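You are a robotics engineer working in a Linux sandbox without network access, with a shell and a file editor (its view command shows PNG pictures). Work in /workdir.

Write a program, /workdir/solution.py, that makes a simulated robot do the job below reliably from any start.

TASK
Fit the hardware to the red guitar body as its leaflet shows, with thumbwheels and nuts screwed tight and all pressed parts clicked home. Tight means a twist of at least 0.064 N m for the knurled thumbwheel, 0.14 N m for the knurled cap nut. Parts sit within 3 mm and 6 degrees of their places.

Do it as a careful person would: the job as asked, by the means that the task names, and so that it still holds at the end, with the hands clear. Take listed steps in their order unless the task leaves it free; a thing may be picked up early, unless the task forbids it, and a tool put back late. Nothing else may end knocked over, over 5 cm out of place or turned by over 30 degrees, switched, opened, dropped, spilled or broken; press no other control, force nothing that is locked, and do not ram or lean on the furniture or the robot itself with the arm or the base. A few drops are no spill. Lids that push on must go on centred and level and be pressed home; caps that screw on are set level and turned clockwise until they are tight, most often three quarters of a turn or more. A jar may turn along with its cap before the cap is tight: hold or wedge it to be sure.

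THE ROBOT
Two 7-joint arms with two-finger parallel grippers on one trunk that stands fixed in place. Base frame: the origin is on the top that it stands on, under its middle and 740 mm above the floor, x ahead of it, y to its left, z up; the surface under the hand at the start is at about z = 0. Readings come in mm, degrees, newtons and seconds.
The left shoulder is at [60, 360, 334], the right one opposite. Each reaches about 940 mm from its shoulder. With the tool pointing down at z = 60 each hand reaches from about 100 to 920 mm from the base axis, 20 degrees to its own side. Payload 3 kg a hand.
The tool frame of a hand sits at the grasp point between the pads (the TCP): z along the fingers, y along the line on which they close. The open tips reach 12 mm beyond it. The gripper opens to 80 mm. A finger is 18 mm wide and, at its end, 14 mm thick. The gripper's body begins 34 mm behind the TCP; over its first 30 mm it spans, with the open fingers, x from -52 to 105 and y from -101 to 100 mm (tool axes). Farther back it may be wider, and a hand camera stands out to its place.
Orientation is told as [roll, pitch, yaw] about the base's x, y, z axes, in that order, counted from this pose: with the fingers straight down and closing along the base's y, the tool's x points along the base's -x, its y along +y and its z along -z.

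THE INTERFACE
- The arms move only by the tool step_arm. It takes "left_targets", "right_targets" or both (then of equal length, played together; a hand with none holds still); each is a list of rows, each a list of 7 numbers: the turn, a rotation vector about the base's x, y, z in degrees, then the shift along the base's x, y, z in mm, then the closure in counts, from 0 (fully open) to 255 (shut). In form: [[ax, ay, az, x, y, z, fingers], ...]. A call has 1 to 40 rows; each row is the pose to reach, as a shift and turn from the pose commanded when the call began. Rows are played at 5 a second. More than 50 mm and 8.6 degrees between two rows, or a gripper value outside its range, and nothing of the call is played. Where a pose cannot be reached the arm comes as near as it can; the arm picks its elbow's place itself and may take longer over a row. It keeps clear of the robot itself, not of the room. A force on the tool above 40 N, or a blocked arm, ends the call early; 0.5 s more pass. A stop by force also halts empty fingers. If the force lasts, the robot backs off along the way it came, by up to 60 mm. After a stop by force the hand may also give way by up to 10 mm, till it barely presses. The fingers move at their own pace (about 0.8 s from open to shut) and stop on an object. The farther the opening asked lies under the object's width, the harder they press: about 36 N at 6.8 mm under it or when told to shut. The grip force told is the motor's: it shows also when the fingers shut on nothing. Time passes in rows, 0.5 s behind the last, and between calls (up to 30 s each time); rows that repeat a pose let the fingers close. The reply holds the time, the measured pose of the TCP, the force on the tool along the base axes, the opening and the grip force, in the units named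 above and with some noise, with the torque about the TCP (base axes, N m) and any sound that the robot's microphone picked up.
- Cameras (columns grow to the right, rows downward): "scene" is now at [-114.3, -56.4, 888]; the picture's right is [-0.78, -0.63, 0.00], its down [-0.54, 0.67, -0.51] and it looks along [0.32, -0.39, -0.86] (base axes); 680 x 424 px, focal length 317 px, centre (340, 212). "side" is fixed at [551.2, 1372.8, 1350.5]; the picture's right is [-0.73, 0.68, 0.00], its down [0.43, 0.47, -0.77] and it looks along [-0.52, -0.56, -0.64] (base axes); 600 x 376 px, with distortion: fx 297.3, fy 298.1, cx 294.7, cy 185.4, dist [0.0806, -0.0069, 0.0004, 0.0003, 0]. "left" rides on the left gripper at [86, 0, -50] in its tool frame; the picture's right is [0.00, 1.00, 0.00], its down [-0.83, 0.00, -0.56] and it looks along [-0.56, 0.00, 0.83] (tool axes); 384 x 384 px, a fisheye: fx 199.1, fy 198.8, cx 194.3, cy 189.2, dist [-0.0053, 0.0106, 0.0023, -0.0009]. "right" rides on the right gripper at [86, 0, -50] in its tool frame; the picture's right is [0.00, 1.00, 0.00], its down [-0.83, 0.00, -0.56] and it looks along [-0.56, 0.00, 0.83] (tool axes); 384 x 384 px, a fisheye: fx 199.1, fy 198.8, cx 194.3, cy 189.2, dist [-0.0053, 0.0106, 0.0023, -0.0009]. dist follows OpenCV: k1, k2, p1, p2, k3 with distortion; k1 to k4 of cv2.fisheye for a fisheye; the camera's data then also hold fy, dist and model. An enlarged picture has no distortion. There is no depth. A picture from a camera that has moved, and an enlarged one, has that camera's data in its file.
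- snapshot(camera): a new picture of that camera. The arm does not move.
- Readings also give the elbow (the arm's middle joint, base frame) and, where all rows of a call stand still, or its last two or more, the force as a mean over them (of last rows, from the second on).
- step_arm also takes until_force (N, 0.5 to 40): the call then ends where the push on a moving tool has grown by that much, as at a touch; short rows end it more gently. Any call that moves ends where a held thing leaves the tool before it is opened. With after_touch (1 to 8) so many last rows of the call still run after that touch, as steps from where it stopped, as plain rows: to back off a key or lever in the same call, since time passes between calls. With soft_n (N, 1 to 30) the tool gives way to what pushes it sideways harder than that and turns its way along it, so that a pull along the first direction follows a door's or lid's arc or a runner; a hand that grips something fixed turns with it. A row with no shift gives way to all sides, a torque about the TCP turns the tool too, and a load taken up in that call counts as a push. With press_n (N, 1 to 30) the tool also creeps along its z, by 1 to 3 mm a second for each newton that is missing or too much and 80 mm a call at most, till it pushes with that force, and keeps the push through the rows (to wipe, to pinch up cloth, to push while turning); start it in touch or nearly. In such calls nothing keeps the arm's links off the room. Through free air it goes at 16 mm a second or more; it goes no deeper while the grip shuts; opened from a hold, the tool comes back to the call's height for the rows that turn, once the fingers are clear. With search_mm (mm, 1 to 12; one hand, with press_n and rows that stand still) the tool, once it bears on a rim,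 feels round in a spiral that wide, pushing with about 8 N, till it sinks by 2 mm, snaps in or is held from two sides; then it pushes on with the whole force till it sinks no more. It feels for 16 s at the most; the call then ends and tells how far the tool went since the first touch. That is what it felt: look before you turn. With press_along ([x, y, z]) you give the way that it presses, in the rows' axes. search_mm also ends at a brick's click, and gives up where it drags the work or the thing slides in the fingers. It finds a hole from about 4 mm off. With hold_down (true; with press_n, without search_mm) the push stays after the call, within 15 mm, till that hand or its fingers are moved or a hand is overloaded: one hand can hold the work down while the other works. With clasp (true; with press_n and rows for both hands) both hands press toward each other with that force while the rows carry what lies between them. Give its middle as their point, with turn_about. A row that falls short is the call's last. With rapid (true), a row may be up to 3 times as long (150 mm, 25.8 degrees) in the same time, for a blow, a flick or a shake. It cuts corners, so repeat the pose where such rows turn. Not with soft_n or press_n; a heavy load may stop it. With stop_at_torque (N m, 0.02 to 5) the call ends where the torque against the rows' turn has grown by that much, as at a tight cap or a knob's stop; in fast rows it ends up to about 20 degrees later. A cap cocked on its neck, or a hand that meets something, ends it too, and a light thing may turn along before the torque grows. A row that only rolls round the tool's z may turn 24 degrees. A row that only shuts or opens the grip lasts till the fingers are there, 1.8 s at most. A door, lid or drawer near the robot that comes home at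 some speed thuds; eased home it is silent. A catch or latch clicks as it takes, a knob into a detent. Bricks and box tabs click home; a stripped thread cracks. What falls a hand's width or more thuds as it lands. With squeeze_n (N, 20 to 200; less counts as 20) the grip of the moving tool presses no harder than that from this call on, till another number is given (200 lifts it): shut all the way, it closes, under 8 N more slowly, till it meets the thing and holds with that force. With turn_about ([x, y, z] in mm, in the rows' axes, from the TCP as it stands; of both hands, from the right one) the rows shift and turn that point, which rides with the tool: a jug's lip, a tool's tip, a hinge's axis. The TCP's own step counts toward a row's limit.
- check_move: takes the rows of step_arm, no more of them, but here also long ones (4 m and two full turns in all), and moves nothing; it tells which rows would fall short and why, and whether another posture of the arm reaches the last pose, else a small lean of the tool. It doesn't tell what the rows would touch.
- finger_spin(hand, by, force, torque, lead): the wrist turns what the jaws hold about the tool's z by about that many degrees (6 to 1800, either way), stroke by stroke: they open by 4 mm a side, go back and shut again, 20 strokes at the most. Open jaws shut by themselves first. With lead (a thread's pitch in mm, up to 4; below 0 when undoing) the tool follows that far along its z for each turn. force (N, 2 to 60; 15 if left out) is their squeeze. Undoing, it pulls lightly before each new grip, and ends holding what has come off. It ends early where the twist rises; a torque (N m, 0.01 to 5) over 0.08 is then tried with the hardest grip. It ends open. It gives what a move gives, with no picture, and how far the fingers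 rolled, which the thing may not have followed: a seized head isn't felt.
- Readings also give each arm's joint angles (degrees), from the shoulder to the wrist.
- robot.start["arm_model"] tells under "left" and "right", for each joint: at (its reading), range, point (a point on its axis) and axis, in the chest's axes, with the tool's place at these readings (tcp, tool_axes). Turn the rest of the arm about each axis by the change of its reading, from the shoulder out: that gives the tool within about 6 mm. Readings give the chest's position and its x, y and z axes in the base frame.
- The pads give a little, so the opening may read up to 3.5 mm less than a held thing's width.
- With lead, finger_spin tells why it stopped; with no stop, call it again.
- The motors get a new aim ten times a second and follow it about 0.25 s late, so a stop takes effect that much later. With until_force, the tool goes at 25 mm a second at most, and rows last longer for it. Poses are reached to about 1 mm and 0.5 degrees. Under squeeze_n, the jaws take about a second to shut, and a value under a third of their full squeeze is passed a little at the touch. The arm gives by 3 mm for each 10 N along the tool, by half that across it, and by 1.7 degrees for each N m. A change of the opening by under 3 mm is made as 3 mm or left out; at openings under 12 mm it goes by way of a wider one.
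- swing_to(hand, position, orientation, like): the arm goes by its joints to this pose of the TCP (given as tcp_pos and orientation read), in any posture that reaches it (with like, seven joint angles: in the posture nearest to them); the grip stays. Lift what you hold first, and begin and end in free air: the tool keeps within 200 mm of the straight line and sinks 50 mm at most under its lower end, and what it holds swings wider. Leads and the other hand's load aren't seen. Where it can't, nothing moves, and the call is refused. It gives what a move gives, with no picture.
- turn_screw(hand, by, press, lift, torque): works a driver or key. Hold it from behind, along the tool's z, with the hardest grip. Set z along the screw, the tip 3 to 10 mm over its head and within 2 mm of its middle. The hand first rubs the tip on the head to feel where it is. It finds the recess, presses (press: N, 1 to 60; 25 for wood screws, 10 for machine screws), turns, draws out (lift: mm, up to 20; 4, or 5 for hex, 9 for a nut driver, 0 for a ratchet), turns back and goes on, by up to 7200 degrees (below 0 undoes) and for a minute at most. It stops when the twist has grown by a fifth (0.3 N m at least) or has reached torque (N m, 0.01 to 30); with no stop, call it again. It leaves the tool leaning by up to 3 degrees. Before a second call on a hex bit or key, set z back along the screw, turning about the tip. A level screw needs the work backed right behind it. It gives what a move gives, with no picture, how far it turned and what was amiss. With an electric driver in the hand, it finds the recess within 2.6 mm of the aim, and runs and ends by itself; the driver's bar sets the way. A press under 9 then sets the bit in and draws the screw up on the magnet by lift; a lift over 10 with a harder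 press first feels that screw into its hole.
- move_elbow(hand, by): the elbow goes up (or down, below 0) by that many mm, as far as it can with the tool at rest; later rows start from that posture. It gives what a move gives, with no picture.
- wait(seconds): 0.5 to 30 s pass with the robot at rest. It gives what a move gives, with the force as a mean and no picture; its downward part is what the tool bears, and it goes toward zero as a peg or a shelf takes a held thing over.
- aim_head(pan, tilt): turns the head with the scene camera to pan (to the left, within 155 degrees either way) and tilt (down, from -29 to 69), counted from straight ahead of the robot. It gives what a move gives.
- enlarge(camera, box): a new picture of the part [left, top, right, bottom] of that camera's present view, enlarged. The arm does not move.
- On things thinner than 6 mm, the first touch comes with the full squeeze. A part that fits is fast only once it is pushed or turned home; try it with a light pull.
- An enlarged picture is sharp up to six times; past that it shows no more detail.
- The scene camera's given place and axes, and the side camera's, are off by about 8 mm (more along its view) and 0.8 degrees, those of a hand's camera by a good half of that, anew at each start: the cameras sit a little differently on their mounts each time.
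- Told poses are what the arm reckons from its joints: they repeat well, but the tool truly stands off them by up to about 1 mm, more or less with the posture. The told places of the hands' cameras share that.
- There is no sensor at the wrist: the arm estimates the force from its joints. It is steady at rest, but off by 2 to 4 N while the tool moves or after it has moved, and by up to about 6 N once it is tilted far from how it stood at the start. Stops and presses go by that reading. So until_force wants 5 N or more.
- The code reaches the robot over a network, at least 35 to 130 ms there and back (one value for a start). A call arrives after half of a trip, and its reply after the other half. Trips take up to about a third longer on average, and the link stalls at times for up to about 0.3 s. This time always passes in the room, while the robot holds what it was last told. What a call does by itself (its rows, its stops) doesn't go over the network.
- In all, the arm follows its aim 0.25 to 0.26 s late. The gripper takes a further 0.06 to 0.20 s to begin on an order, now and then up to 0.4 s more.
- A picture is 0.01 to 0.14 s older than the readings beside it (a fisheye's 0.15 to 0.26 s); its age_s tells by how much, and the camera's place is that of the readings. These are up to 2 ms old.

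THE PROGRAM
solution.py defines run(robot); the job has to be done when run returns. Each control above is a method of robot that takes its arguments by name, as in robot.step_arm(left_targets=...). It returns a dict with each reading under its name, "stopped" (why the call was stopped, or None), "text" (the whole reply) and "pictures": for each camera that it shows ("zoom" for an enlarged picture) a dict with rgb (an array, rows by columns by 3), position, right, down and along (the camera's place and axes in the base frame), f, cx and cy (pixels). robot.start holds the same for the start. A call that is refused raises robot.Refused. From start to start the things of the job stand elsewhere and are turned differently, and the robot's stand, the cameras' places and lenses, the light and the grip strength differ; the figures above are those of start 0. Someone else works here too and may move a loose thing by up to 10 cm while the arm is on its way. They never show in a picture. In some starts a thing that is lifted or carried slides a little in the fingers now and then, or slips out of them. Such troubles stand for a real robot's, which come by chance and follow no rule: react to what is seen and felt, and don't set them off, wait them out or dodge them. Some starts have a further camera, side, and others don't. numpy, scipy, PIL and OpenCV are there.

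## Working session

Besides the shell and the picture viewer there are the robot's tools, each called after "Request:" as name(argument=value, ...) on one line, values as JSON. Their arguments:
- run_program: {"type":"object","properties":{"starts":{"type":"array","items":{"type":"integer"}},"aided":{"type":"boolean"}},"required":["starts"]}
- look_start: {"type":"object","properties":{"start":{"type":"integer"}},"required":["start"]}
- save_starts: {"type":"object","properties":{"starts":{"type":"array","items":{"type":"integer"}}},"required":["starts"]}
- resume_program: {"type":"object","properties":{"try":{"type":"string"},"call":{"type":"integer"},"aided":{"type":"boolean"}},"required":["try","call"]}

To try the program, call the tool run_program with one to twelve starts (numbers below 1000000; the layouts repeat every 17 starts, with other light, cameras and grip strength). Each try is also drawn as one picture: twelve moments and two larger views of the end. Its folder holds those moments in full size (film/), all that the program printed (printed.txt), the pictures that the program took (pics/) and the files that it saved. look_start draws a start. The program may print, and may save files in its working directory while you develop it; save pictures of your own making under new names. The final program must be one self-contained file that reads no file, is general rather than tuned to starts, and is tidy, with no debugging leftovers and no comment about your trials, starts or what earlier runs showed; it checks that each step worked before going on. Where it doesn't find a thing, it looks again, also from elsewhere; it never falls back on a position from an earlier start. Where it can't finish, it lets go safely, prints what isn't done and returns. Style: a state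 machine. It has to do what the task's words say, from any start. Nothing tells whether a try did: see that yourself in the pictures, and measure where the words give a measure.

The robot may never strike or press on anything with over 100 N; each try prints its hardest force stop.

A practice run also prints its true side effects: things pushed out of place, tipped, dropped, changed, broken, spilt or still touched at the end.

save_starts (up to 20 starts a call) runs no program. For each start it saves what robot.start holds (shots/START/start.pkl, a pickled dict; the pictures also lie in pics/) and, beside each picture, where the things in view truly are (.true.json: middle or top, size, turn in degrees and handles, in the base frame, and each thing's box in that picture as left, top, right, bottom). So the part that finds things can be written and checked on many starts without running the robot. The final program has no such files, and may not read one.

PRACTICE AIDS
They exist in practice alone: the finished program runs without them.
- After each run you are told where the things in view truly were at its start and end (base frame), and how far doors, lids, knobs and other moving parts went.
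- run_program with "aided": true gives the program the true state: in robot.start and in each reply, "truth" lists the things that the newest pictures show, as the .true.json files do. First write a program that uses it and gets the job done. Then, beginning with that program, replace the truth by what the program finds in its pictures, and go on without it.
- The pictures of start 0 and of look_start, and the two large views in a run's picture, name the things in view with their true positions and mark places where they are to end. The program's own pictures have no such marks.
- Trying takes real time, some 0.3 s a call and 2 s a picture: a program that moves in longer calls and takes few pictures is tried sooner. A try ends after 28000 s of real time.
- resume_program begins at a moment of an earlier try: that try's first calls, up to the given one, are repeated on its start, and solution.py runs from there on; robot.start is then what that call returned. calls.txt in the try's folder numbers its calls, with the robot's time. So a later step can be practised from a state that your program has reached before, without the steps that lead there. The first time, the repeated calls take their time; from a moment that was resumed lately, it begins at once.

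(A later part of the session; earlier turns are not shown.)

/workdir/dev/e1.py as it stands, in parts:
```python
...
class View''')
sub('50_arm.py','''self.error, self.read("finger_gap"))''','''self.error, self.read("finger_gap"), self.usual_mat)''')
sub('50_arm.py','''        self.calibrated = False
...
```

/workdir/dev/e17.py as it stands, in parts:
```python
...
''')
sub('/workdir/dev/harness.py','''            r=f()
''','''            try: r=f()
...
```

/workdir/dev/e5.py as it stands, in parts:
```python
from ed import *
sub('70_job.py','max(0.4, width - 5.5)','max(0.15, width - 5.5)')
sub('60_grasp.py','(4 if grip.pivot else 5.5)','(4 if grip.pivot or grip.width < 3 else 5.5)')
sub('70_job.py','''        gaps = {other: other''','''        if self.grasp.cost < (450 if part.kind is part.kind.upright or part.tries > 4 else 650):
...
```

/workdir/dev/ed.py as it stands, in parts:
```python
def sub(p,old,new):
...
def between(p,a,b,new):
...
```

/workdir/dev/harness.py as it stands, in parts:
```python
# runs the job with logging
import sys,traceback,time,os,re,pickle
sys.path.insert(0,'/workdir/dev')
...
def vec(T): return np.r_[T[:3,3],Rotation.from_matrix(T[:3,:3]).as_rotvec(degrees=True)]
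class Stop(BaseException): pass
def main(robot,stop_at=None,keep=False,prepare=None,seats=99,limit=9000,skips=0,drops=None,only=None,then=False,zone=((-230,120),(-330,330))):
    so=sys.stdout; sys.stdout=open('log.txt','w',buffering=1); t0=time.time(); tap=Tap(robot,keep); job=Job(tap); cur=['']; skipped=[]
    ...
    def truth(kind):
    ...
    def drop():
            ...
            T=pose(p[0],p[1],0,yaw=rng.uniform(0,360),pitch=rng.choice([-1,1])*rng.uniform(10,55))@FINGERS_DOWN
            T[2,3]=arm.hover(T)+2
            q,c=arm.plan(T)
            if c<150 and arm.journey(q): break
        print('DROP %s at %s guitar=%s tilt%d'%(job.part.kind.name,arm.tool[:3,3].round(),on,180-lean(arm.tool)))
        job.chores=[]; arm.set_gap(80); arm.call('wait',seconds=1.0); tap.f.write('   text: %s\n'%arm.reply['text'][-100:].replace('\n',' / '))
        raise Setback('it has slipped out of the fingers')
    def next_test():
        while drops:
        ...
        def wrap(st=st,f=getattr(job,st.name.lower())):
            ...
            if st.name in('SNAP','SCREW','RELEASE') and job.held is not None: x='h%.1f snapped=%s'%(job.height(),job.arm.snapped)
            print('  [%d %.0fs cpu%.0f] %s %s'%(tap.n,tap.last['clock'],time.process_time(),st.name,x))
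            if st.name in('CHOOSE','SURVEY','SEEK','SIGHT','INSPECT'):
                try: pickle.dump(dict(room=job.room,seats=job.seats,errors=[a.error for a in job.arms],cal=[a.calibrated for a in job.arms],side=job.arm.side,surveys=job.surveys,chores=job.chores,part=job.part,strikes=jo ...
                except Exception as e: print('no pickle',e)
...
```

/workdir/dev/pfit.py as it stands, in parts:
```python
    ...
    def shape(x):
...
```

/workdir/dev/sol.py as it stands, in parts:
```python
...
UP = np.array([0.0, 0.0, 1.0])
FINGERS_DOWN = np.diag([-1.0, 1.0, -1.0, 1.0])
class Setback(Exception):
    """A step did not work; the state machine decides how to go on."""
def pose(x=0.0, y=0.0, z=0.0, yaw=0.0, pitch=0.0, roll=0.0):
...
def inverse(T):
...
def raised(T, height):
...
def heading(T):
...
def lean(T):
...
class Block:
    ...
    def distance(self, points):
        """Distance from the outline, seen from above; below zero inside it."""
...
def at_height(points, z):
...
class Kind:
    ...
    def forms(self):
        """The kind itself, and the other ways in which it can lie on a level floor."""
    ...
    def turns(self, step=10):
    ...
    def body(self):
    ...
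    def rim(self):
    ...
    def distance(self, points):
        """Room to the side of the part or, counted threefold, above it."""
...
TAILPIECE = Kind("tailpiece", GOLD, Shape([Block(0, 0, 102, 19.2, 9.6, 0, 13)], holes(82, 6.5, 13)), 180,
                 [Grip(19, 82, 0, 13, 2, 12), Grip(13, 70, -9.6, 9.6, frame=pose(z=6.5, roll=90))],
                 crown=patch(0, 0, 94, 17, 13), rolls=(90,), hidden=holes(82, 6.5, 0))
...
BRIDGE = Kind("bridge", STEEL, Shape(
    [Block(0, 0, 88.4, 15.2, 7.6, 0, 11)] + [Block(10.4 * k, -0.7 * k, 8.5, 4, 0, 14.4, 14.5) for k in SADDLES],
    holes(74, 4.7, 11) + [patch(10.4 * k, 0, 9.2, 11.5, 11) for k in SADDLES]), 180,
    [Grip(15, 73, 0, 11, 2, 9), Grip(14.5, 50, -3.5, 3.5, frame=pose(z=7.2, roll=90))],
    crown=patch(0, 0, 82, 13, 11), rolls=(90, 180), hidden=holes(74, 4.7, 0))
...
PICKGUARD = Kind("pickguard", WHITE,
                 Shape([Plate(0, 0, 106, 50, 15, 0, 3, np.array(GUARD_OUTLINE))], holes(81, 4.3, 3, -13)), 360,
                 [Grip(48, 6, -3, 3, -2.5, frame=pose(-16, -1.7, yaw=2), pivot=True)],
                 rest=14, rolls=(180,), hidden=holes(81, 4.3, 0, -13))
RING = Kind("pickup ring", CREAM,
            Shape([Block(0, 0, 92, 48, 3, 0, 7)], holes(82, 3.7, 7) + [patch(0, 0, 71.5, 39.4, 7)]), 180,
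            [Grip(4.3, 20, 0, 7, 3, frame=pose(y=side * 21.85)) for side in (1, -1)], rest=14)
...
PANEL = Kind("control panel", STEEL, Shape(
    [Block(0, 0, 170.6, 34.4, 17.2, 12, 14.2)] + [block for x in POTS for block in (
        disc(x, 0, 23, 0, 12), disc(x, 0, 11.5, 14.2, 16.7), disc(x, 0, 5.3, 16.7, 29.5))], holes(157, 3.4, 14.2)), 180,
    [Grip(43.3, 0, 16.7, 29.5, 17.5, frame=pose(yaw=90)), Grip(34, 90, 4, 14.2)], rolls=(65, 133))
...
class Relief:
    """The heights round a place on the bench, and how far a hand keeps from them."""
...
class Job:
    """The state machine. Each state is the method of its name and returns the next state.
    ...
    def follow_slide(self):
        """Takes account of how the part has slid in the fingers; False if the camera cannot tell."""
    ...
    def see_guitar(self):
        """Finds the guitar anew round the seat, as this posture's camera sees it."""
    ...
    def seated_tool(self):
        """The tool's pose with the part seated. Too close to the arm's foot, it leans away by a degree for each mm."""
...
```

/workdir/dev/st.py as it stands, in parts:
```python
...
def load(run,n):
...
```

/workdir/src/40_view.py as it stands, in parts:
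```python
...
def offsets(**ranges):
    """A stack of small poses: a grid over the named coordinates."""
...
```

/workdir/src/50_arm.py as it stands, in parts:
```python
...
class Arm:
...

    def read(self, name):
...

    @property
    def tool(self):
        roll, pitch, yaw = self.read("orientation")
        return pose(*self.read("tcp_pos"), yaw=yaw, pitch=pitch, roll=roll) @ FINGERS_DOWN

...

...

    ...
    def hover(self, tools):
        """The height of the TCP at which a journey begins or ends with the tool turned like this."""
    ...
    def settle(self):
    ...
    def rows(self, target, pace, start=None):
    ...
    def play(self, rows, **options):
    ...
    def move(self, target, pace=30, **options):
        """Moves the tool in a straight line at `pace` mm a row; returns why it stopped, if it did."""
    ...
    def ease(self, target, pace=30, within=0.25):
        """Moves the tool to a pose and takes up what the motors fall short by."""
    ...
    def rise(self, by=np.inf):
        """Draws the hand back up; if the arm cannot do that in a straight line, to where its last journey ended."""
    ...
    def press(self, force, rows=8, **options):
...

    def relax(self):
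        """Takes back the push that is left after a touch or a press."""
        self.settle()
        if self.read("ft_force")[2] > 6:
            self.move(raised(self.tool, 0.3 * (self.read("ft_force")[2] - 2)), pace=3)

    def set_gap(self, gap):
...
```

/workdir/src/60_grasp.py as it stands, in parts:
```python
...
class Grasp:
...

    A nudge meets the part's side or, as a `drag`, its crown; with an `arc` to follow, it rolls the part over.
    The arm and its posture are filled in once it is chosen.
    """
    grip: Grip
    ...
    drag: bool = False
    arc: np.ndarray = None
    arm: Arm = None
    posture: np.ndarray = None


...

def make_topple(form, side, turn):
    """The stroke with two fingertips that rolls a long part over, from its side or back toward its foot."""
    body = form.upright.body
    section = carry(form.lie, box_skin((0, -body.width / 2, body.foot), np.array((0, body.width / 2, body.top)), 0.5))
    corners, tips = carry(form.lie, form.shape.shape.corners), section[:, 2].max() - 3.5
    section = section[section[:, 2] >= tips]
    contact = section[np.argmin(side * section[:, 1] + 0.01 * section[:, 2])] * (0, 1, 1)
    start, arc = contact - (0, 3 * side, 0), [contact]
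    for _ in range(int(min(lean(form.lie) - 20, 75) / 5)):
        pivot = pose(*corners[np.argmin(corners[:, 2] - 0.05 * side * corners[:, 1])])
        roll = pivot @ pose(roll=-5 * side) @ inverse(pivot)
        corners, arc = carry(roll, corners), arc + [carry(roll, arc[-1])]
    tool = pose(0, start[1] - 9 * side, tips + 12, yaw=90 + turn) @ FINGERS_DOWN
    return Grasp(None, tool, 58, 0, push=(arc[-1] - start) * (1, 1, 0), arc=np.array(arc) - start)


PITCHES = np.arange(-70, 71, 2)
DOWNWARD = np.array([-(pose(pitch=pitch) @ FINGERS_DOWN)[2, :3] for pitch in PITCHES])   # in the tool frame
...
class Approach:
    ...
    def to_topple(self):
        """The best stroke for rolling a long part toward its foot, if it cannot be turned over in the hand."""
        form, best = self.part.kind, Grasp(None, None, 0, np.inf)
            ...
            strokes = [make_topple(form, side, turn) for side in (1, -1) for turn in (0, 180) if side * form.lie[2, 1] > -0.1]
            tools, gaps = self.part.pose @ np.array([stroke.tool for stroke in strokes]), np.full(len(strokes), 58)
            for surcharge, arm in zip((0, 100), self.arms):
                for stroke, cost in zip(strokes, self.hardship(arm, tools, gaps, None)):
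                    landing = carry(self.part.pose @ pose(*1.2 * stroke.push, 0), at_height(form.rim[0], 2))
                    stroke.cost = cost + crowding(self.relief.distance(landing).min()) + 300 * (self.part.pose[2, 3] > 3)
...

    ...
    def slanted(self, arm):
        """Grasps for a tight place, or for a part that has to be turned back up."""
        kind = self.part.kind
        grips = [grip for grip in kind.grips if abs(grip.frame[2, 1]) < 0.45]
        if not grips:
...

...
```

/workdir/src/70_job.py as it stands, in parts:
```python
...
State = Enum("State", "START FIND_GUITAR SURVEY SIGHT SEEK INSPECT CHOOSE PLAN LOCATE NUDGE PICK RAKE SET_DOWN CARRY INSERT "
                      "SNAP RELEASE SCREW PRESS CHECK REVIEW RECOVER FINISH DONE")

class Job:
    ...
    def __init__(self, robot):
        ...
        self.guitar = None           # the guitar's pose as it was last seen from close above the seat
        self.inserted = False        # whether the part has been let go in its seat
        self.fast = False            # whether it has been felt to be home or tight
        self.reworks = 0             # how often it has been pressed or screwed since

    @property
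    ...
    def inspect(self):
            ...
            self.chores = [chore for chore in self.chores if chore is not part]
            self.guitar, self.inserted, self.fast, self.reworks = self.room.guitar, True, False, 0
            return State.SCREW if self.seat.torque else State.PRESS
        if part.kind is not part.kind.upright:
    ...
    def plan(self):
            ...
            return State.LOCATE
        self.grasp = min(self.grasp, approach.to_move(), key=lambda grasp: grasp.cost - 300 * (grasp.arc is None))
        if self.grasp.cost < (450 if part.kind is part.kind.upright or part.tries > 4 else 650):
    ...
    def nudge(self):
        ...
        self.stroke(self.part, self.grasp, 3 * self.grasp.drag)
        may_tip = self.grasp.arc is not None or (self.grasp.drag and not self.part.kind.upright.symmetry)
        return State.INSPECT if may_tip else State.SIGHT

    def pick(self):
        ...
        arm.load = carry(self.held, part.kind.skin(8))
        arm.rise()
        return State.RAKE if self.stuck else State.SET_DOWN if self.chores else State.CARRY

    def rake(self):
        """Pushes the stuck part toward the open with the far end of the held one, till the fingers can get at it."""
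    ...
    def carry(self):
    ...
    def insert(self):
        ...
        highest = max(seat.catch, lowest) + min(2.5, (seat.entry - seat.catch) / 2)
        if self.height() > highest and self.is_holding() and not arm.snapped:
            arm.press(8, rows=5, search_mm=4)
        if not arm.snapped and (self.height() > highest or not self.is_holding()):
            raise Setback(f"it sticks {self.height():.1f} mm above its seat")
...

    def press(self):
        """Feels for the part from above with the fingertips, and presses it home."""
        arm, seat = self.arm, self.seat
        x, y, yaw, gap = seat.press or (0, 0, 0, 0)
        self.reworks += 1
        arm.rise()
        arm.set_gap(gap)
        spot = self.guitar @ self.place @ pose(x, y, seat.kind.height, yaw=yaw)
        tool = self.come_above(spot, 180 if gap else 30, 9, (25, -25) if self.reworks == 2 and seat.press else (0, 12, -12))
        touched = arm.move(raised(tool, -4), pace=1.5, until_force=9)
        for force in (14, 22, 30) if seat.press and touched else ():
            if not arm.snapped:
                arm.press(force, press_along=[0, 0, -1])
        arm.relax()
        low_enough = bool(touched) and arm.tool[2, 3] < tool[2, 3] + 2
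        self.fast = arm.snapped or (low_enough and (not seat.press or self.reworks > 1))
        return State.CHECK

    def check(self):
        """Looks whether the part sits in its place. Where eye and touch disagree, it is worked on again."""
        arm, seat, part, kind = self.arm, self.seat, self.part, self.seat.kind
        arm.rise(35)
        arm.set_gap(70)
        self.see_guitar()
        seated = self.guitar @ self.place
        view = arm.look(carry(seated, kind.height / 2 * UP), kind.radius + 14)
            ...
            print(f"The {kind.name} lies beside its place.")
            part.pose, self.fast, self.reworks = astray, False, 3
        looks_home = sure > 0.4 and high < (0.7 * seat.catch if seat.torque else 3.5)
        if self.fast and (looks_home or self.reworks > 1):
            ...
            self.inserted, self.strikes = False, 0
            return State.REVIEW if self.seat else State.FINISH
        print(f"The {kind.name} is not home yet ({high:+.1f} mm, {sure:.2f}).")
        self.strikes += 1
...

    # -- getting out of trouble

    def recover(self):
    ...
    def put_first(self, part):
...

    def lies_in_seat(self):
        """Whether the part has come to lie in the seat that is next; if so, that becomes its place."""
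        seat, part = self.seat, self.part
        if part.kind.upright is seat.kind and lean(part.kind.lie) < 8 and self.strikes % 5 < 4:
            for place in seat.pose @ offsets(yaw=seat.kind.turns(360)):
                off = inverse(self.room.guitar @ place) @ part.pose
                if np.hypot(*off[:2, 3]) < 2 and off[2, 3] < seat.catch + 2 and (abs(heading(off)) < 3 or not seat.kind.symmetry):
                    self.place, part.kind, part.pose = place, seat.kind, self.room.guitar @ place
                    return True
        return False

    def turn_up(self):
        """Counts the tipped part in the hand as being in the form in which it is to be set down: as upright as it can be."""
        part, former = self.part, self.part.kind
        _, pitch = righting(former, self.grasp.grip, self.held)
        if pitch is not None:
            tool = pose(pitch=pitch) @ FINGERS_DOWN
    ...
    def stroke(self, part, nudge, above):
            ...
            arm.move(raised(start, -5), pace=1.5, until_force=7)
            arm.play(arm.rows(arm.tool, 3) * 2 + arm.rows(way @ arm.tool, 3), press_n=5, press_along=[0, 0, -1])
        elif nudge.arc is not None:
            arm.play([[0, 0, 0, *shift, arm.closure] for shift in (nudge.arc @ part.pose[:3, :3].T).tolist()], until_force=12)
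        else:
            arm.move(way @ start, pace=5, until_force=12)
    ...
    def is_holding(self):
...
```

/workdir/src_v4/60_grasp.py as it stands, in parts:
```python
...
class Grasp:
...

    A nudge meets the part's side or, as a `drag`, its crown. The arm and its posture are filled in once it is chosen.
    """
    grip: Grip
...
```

```bash
cd /workdir; cp -r src src_v9; cat > dev/e70.py <<'E'
from ed import *
between('60_grasp.py','def make_topple(form, side, turn):','PITCHES = np.arange','''def make_topple(form, side, turn):
    """The stroke with two fingertips that rolls a long part over, from its side or back toward its foot.

    They drag it by the leading edge of its top. Where that lies too far behind the edge on which it rolls,
    they push it up and over from behind.
    """
    _, ahead, height = carry(form.lie, form.shape.shape.corners).T * np.array([[1], [side], [1]])
    top, ridge = form.body.top, ahead[height > form.body.top - 0.7]
    lever = ahead[height < 0.7].max() - ridge.max() + 4
    drag = lever < 0.6 * top
    middle, tips = (ridge.max() + 5, top) if drag else (ahead[height > top - 10].min() - 12, top - 10)
    push = (0, side * (lever + 0.7 * top + 2), 0) if drag else (0, side * (lever + 8), 0.6 * lever + 4)
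    return Grasp(None, pose(0, side * middle, tips + 12, yaw=90 + turn) @ FINGERS_DOWN, 58, 0, np.array(push), drag)


''')
sub('60_grasp.py','''    A nudge meets the part's side or, as a `drag`, its crown; with an `arc` to follow, it rolls the part over.
    The arm and its posture are filled in once it is chosen.
''','''    A nudge meets the part's side or, as a `drag`, its crown. The arm and its posture are filled in once it is chosen.
''')
sub('60_grasp.py','''    arc: np.ndarray = None
''','')
sub('60_grasp.py','''landing = carry(self.part.pose @ pose(*1.2 * stroke.push, 0), at_height(form.rim[0], 2))''','''landing = carry(self.part.pose @ pose(y=1.2 * stroke.push[1]), at_height(form.rim[0], 2))''')
sub('60_grasp.py','''The best stroke for rolling a long part toward its foot, if it cannot be turned over in the hand.''','''The best stroke for rolling a long part toward its foot.''')
sub('70_job.py','300 * (grasp.arc is None))','300 * (grasp.push is None))')
sub('70_job.py','''        may_tip = self.grasp.arc is not None or (self.grasp.drag and not self.part.kind.upright.symmetry)
        return State.INSPECT if may_tip else State.SIGHT''','''        kind = self.part.kind
        return State.INSPECT if kind is not kind.upright or (self.grasp.drag and not kind.symmetry) else State.SIGHT''')
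sub('70_job.py','''        elif nudge.arc is not None:
            arm.play([[0, 0, 0, *shift, arm.closure] for shift in (nudge.arc @ part.pose[:3, :3].T).tolist()], until_force=12)
''','')
sub('70_job.py','''            arm.play(arm.rows(arm.tool, 3) * 2 + arm.rows(way @ arm.tool, 3), press_n=5, press_along=[0, 0, -1])
''','''            arm.drag(way @ arm.tool, 3)
''')
sub('50_arm.py','''    def relax(self):
        """Takes back the push that is left after a touch or a press."""
        self.settle()
        if self.read("ft_force")[2] > 6:
            self.move(raised(self.tool, 0.3 * (self.read("ft_force")[2] - 2)), pace=3)
''','''    def drag(self, target, pace):
        """Moves the tool sideways while it bears lightly on what is under it."""
        self.play(self.rows(self.tool, pace) * 2 + self.rows(target, pace), press_n=5, press_along=[0, 0, -1])

    def relax(self):
        """Takes back the push that is left after a touch, a press or a search."""
        self.settle()
        force = np.array(self.read("ft_force"))
        give = (0.22, 0.22, 0.3 * (force[2] > 0)) * (force - 2 * np.sign(force)) * (np.abs(force) > 6)
        if give.any():
            self.move(pose(*give) @ self.tool, pace=3)
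''')
sub('70_job.py','''        if self.height() > highest and self.is_holding() and not arm.snapped:
            arm.press(8, rows=5, search_mm=4)
''','''        for options in ({}, {"search_mm": 4}):
            if self.height() > highest and self.is_holding() and not arm.snapped:
                arm.press(8, rows=5, **options)
''')
sub('70_job.py','''        arm.rise()
        return State.RAKE if self.stuck''','''        arm.rise()
        if not self.is_holding():
            raise Setback("it has slipped out of the fingers")
        return State.RAKE if self.stuck''')
# coaxing
between('70_job.py','    def press(self):','    def check(self):','''    def press(self):
        """Feels for the part from above with the fingertips, draws it onto its pins if it lies beside them, and presses it home."""
        arm, seat = self.arm, self.seat
        x, y, yaw, gap = seat.press or (0, 0, 0, 0)
        self.reworks += 1
        arm.rise()
        arm.set_gap(gap)
        seated, astray, self.astray = self.guitar @ self.place, self.astray, np.eye(4)
        tool = self.come_above(seated @ astray @ pose(x, y, seat.kind.height, yaw=yaw), 180 if gap else 30, 9,
                               (25, -25) if self.reworks == 2 and seat.press else (0, 12, -12))
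        home = seated @ inverse(astray) @ inverse(seated) @ tool
        touched = arm.move(raised(tool, home[2, 3] - tool[2, 3] - 4), pace=1.5, until_force=9)
        if touched and astray[2, 3]:
            arm.drag(raised(home, arm.tool[2, 3] - home[2, 3]), 0.7)
            if arm.tool[2, 3] > home[2, 3] + (seat.entry + seat.catch) / 2:
                arm.press(8, rows=5, search_mm=4, press_along=[0, 0, -1])
        for force in (14, 22, 30) if seat.press and touched else ():
            if not arm.snapped:
                arm.press(force, press_along=[0, 0, -1])
        arm.relax()
        low_enough = bool(touched) and arm.tool[2, 3] < home[2, 3] + 2
        self.fast = arm.snapped or (low_enough and (not seat.press or self.reworks > 1))
        return State.CHECK

''')
between('70_job.py','    def lies_in_seat(self):','    def turn_up(self):','''    def lies_in_seat(self):
        """Whether the part lies in the seat that is next, or on its pins' tips; if so, that becomes its place."""
        seat, part = self.seat, self.part
        if part.kind.upright is not seat.kind or lean(part.kind.lie) > 12 or self.strikes % 5 == 4:
            return False
        for place in seat.pose @ offsets(yaw=seat.kind.turns(360)):
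            off = inverse(self.room.guitar @ place) @ part.pose @ part.kind.lie
            shift, turn, high = np.hypot(*off[:2, 3]), heading(off) * bool(seat.kind.symmetry), off[2, 3]
            within = shift < 2 and abs(turn) < 3 and high < seat.catch + 2 and lean(part.kind.lie) < 8
            if within or (seat.kind in (PICKGUARD, RING) and shift < 10 and abs(turn) < 12 and high < seat.entry + 4):
                self.place, part.kind, part.pose = place, seat.kind, self.room.guitar @ place
                self.astray = np.eye(4) if within else pose(*off[:2, 3], max(high, 1), yaw=turn)
                return True
        return False

''')
sub('70_job.py','''        self.inserted = False        # whether the part has been let go in its seat
''','''        self.astray = np.eye(4)      # how the part lies beside that seat, if it has missed its pins
        self.inserted = False        # whether the part has been let go in its seat
''')
sub('70_job.py','''            part.pose, self.fast, self.reworks = astray, False, 3
''','''            part.pose, self.inserted = astray, False
            self.put_first(part)
            self.strikes += 1
            return State.INSPECT
''')
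sub('70_job.py','''            return State.REVIEW if self.seat else State.FINISH
''','''            return State.REVIEW if self.seat else State.FINISH if self.verified else State.VERIFY
''')
sub('70_job.py','''        self.inserted = False
        self.chores.append(part)
        return State.CHOOSE
''','''        self.inserted = False
        self.put_first(part)
        return State.CHOOSE
''')
sub('70_job.py','''    # -- getting out of trouble
''','''    def verify(self):
        """Goes back to the bridge, which nothing fastens, to make sure that it still sits on its wheels."""
        seat = next(seat for seat in self.seats if seat.kind is BRIDGE)
        self.part = next(part for part in self.room.parts if part.kind is BRIDGE)
        self.guitar, self.place, self.reworks = self.room.guitar, seat.pose, 0
        seat.done = self.part.fitted = self.arm.snapped = False
        self.inserted = self.verified = True
        return State.PRESS

    # -- getting out of trouble
''')
sub('70_job.py','''since

    @property
    def seat(self):''','''since
        self.verified = False        # whether the bridge has been gone back to at the end

    @property
    def seat(self):''')
sub('70_job.py','CHECK REVIEW RECOVER','CHECK REVIEW VERIFY RECOVER')
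sub('70_job.py','''            self.guitar, self.inserted, self.fast, self.reworks = self.room.guitar, True, False, 0
''','''            self.guitar, self.inserted, self.reworks = self.room.guitar, True, 0
            self.fast = self.arm.snapped = False
''')
E
cd dev; python3 e70.py; cd ..; python3 dev/build.py; python3 dev/ubd.py; python3 dev/lint.py | grep -v "unused local"; python3 dev/t65.py 2>&1 | tail -8; cat > dev/t72.py <<'E'
import sys; sys.path.insert(0,'/workdir/dev')
from st import *
for k in (BRIDGE,TAILPIECE,PANEL):
    for f in k.forms[1:]:
        for side in (1,-1):
            if side*f.lie[2,1]>-0.1:
                g=make_topple(f,side,0); c=carry(f.lie,f.shape.shape.corners)
                print(k.name,round(lean(f.lie)),side,'tool',g.tool[:3,3],'push',g.push,g.drag,'box',c.min(0),c.max(0),'foot dir',-f.lie[:3,2].round(2))
E
python3 dev/t72.py
```

```text
attr? WALL_AHEAD
long 2436 132
setback the swing was stopped: blocked [array([-15.31, -19.26,  -3.38, 122.09,   0.92,  57.2 ,  10.5 ])]
5
State.CHECK 63 True
The thumbwheel is not home yet (+2.1 mm, 0.12).
State.SCREW
State.CHECK
State.CHECK
bridge 90 1 tool [ 0.   12.25 27.2 ] push [ 0.   16.64  0.  ] True box [-44.17  -7.25   0.  ] [44.17  7.25 15.2 ] foot dir [-0.  1. -0.]
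bridge 180 1 tool [ 0.  12.6 26.5] push [ 0.  12.3  0. ] True box [-44.17  -7.6    0.  ] [44.17  7.6  14.5 ] foot dir [-0.  0.  1.]
bridge 180 -1 tool [  0.  -12.6  26.5] push [  0.  -12.3   0. ] True box [-44.17  -7.6    0.  ] [44.17  7.6  14.5 ] foot dir [-0.  0.  1.]
tailpiece 90 1 tool [ 0.  11.5 31.2] push [ 0.   19.44  0.  ] True box [-50.96  -6.5    0.  ] [50.96  6.5  19.2 ] foot dir [-0.  1. -0.]
control panel 65 1 tool [ 0.   10.9  44.11] push [ 0.   29.38  0.  ] True box [-85.25 -16.34   0.  ] [85.25 16.34 32.11] foot dir [-0.    0.91 -0.42]
control panel 133 1 tool [ 0.    5.19 42.64] push [ 0.   36.37  0.  ] True box [-85.25 -15.58   0.  ] [85.25 15.58 30.64] foot dir [-0.    0.73  0.68]
```

```bash
cd /workdir; cat > dev/e71.py <<'E'
from ed import *
between('60_grasp.py','def make_topple(form, side, turn):','PITCHES = np.arange','''def make_topple(form, side, turn):
    """The drag at the leading edge of a long part's top that rolls it over, from its side or back toward its foot."""
    _, ahead, height = carry(form.lie, form.shape.shape.corners).T * np.array([[1], [side], [1]])
    top = form.body.top
    contact, pivot = ahead[height > top - 0.7].max() - 4, ahead[height < 0.7].max()
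    tool = pose(0, side * (contact + 9), top + 12, yaw=90 + turn) @ FINGERS_DOWN
    return Grasp(None, tool, 24, 0, push=np.array([0, side * (pivot - contact + 0.7 * top + 2), 0]), drag=True)


''')
sub('60_grasp.py','np.full(len(strokes), 58)','np.full(len(strokes), strokes[0].gap)')
sub('60_grasp.py','pose(y=1.2 * stroke.push[1])','pose(*1.2 * stroke.push)')
sub('70_job.py','draws it onto its pins if it lies beside them, and presses it home.','draws it onto its pins if need be, and presses it home.')
E
cd dev; python3 e71.py; cd ..; python3 dev/build.py; python3 dev/ubd.py; python3 dev/lint.py | grep -v "unused local"; python3 dev/t72.py; grep -n "prepare" -r runs/038_start310/*.py runs/039*/solution.py 2>/dev/null | head; ls runs/038_start310 | grep -v "pkl\|jpg"; ls runs/038_start310/..| head -0; python3 - <<'E'
import pickle,numpy as np
d=pickle.load(open('/workdir/dev/truth.pkl','rb'))
for L in range(17):
    t=d[L]
    try: print(L,[(x['name'][:9],[round(v) for v in x['centre'][:2]]) for x in t if any(k in x['name'] for k in('bridge','tailp','panel','guard'))])
    except Exception as e: print(L,type(t),str(t)[:300]); break
E
```

```text
attr? WALL_AHEAD
bridge 90 1 tool [ 0.   12.25 27.2 ] push [ 0.   16.64  0.  ] True box [-44.17  -7.25   0.  ] [44.17  7.25 15.2 ] foot dir [-0.  1. -0.]
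bridge 180 1 tool [ 0.  12.6 26.5] push [ 0.  12.3  0. ] True box [-44.17  -7.6    0.  ] [44.17  7.6  14.5 ] foot dir [-0.  0.  1.]
bridge 180 -1 tool [  0.  -12.6  26.5] push [  0.  -12.3   0. ] True box [-44.17  -7.6    0.  ] [44.17  7.6  14.5 ] foot dir [-0.  0.  1.]
tailpiece 90 1 tool [ 0.  11.5 31.2] push [ 0.   19.44  0.  ] True box [-50.96  -6.5    0.  ] [50.96  6.5  19.2 ] foot dir [-0.  1. -0.]
control panel 65 1 tool [ 0.   10.9  44.11] push [ 0.   29.38  0.  ] True box [-85.25 -16.34   0.  ] [85.25 16.34 32.11] foot dir [-0.    0.91 -0.42]
control panel 133 1 tool [ 0.    5.19 42.64] push [ 0.   36.37  0.  ] True box [-85.25 -15.58   0.  ] [85.25 15.58 30.64] foot dir [-0.    0.73  0.68]
runs/038_start310/solution.py:8:    only=lambda p: False; prepare=None; seats=0
runs/038_start310/solution.py:10:        def prepare(job):
runs/038_start310/solution.py:20:    main(robot,limit=1500,drops=drops,only=only,prepare=prepare,seats=seats)
calls.txt
film
film.png
log.txt
pics
printed.txt
solution.py
tap.txt
0 <class 'dict'> {'G': array([[ 9.99999460e-01, -1.03893235e-03,  0.00000000e+00,
         3.79411708e+02],
       [ 1.03893235e-03,  9.99999460e-01,  0.00000000e+00,
        -4.97041184e+02],
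       [ 0.00000000e+00,  0.00000000e+00,  1.00000000e+00,
         5.00000000e+01],
       [ 0.00000000e+00,  0.00000000e+0
```

```bash
cd /workdir; python3 - <<'E'
s=open('dev/harness.py').read()
s=s.replace("then=False,zone=","then=False,roll=False,misplace=None,zone=")
s=s.replace("""            T[2,3]=arm.hover(T)+2
""","""            if roll:
                if Relief(job.room,p,job.part).distance(p*(1,1,0)+UP,floor=False)<75: continue
                T=pose(p[0],p[1],0,yaw=rng.uniform(0,360),roll=rng.choice([-1,1])*rng.uniform(65,85))@FINGERS_DOWN
            T[2,3]=arm.hover(T)+2
""")
s=s.replace("""        print('DROP %s""","""        if roll: arm.move(raised(arm.tool,-45),pace=15,until_force=10)
        print('DROP %s""")
s=s.replace("""    def next_test():""","""    if misplace:
        insert0=job.insert
        def insert():
            off=misplace.pop(job.seat.kind,None)
            if off is None: return insert0()
            arm,seat=job.arm,job.seat; print('MISPLACE',vec(off))
            arm.ease(raised(job.seated_tool(),seat.entry+12),within=0.6); job.follow_slide(); job.see_guitar()
            true=job.place; job.place=true@off; T=job.seated_tool(); job.place=true
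            arm.ease(raised(T,seat.entry+3),pace=10); arm.snapped=False; arm.move(raised(T,seat.entry-1),pace=1.5,until_force=9)
            return State.RELEASE
        job.insert=insert
    def next_test():""")
s=s.replace("print('  [%d %.0fs cpu%.0f] %s %s'%(tap.n,tap.last['clock'],time.process_time(),st.name,x))","""print('  [%d %.0fs cpu%.0f] %s %s'%(tap.n,tap.last['clock'],time.process_time(),st.name,x))
            m=resource.getrusage(resource.RUSAGE_SELF).ru_maxrss//1024
            if m>peak[0]+10: peak[0]=m; print('      MEM',m)""")
s=s.replace("import sys,traceback,time,os,re,pickle","import sys,traceback,time,os,re,pickle,resource\npeak=[0]")
open('dev/harness.py','w').write(s)
E
cat > solution.py <<'E'
import sys; sys.path.insert(0,'/workdir/dev')
from harness import *
Job.PATIENCE=30
def keep(*numbers):
    def prepare(job):
        for k,s in enumerate(job.seats): s.done=k not in numbers
    return prepare
def run(robot):
    no=lambda p: False
    if N==718: main(robot,limit=900,only=no,prepare=keep(8,9,11),misplace={RING:pose(3,1.5)})
    elif N==735: main(robot,limit=900,only=no,prepare=keep(8,9,11),misplace={PICKGUARD:pose(40,-13)@pose(yaw=-3.5)@pose(-40,13),RING:pose(yaw=5)})
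    elif N==716: main(robot,limit=900,only=no,prepare=keep(8,9,11),misplace={PICKGUARD:pose(1,3.5),RING:pose(-2,-3)})
    elif N==723: main(robot,limit=900,only=no,prepare=keep(8,9,11),misplace={PICKGUARD:pose(-40,-13)@pose(yaw=4)@pose(40,13),RING:pose(4,0,yaw=-3)})
    else:
        order=[BRIDGE,PANEL,TAILPIECE]*3
        main(robot,limit=1050,only=no,seats=0,drops=order[N%3:],roll=True,zone=((-230,250),(-330,420)))
E
```

```text
(no output)
```

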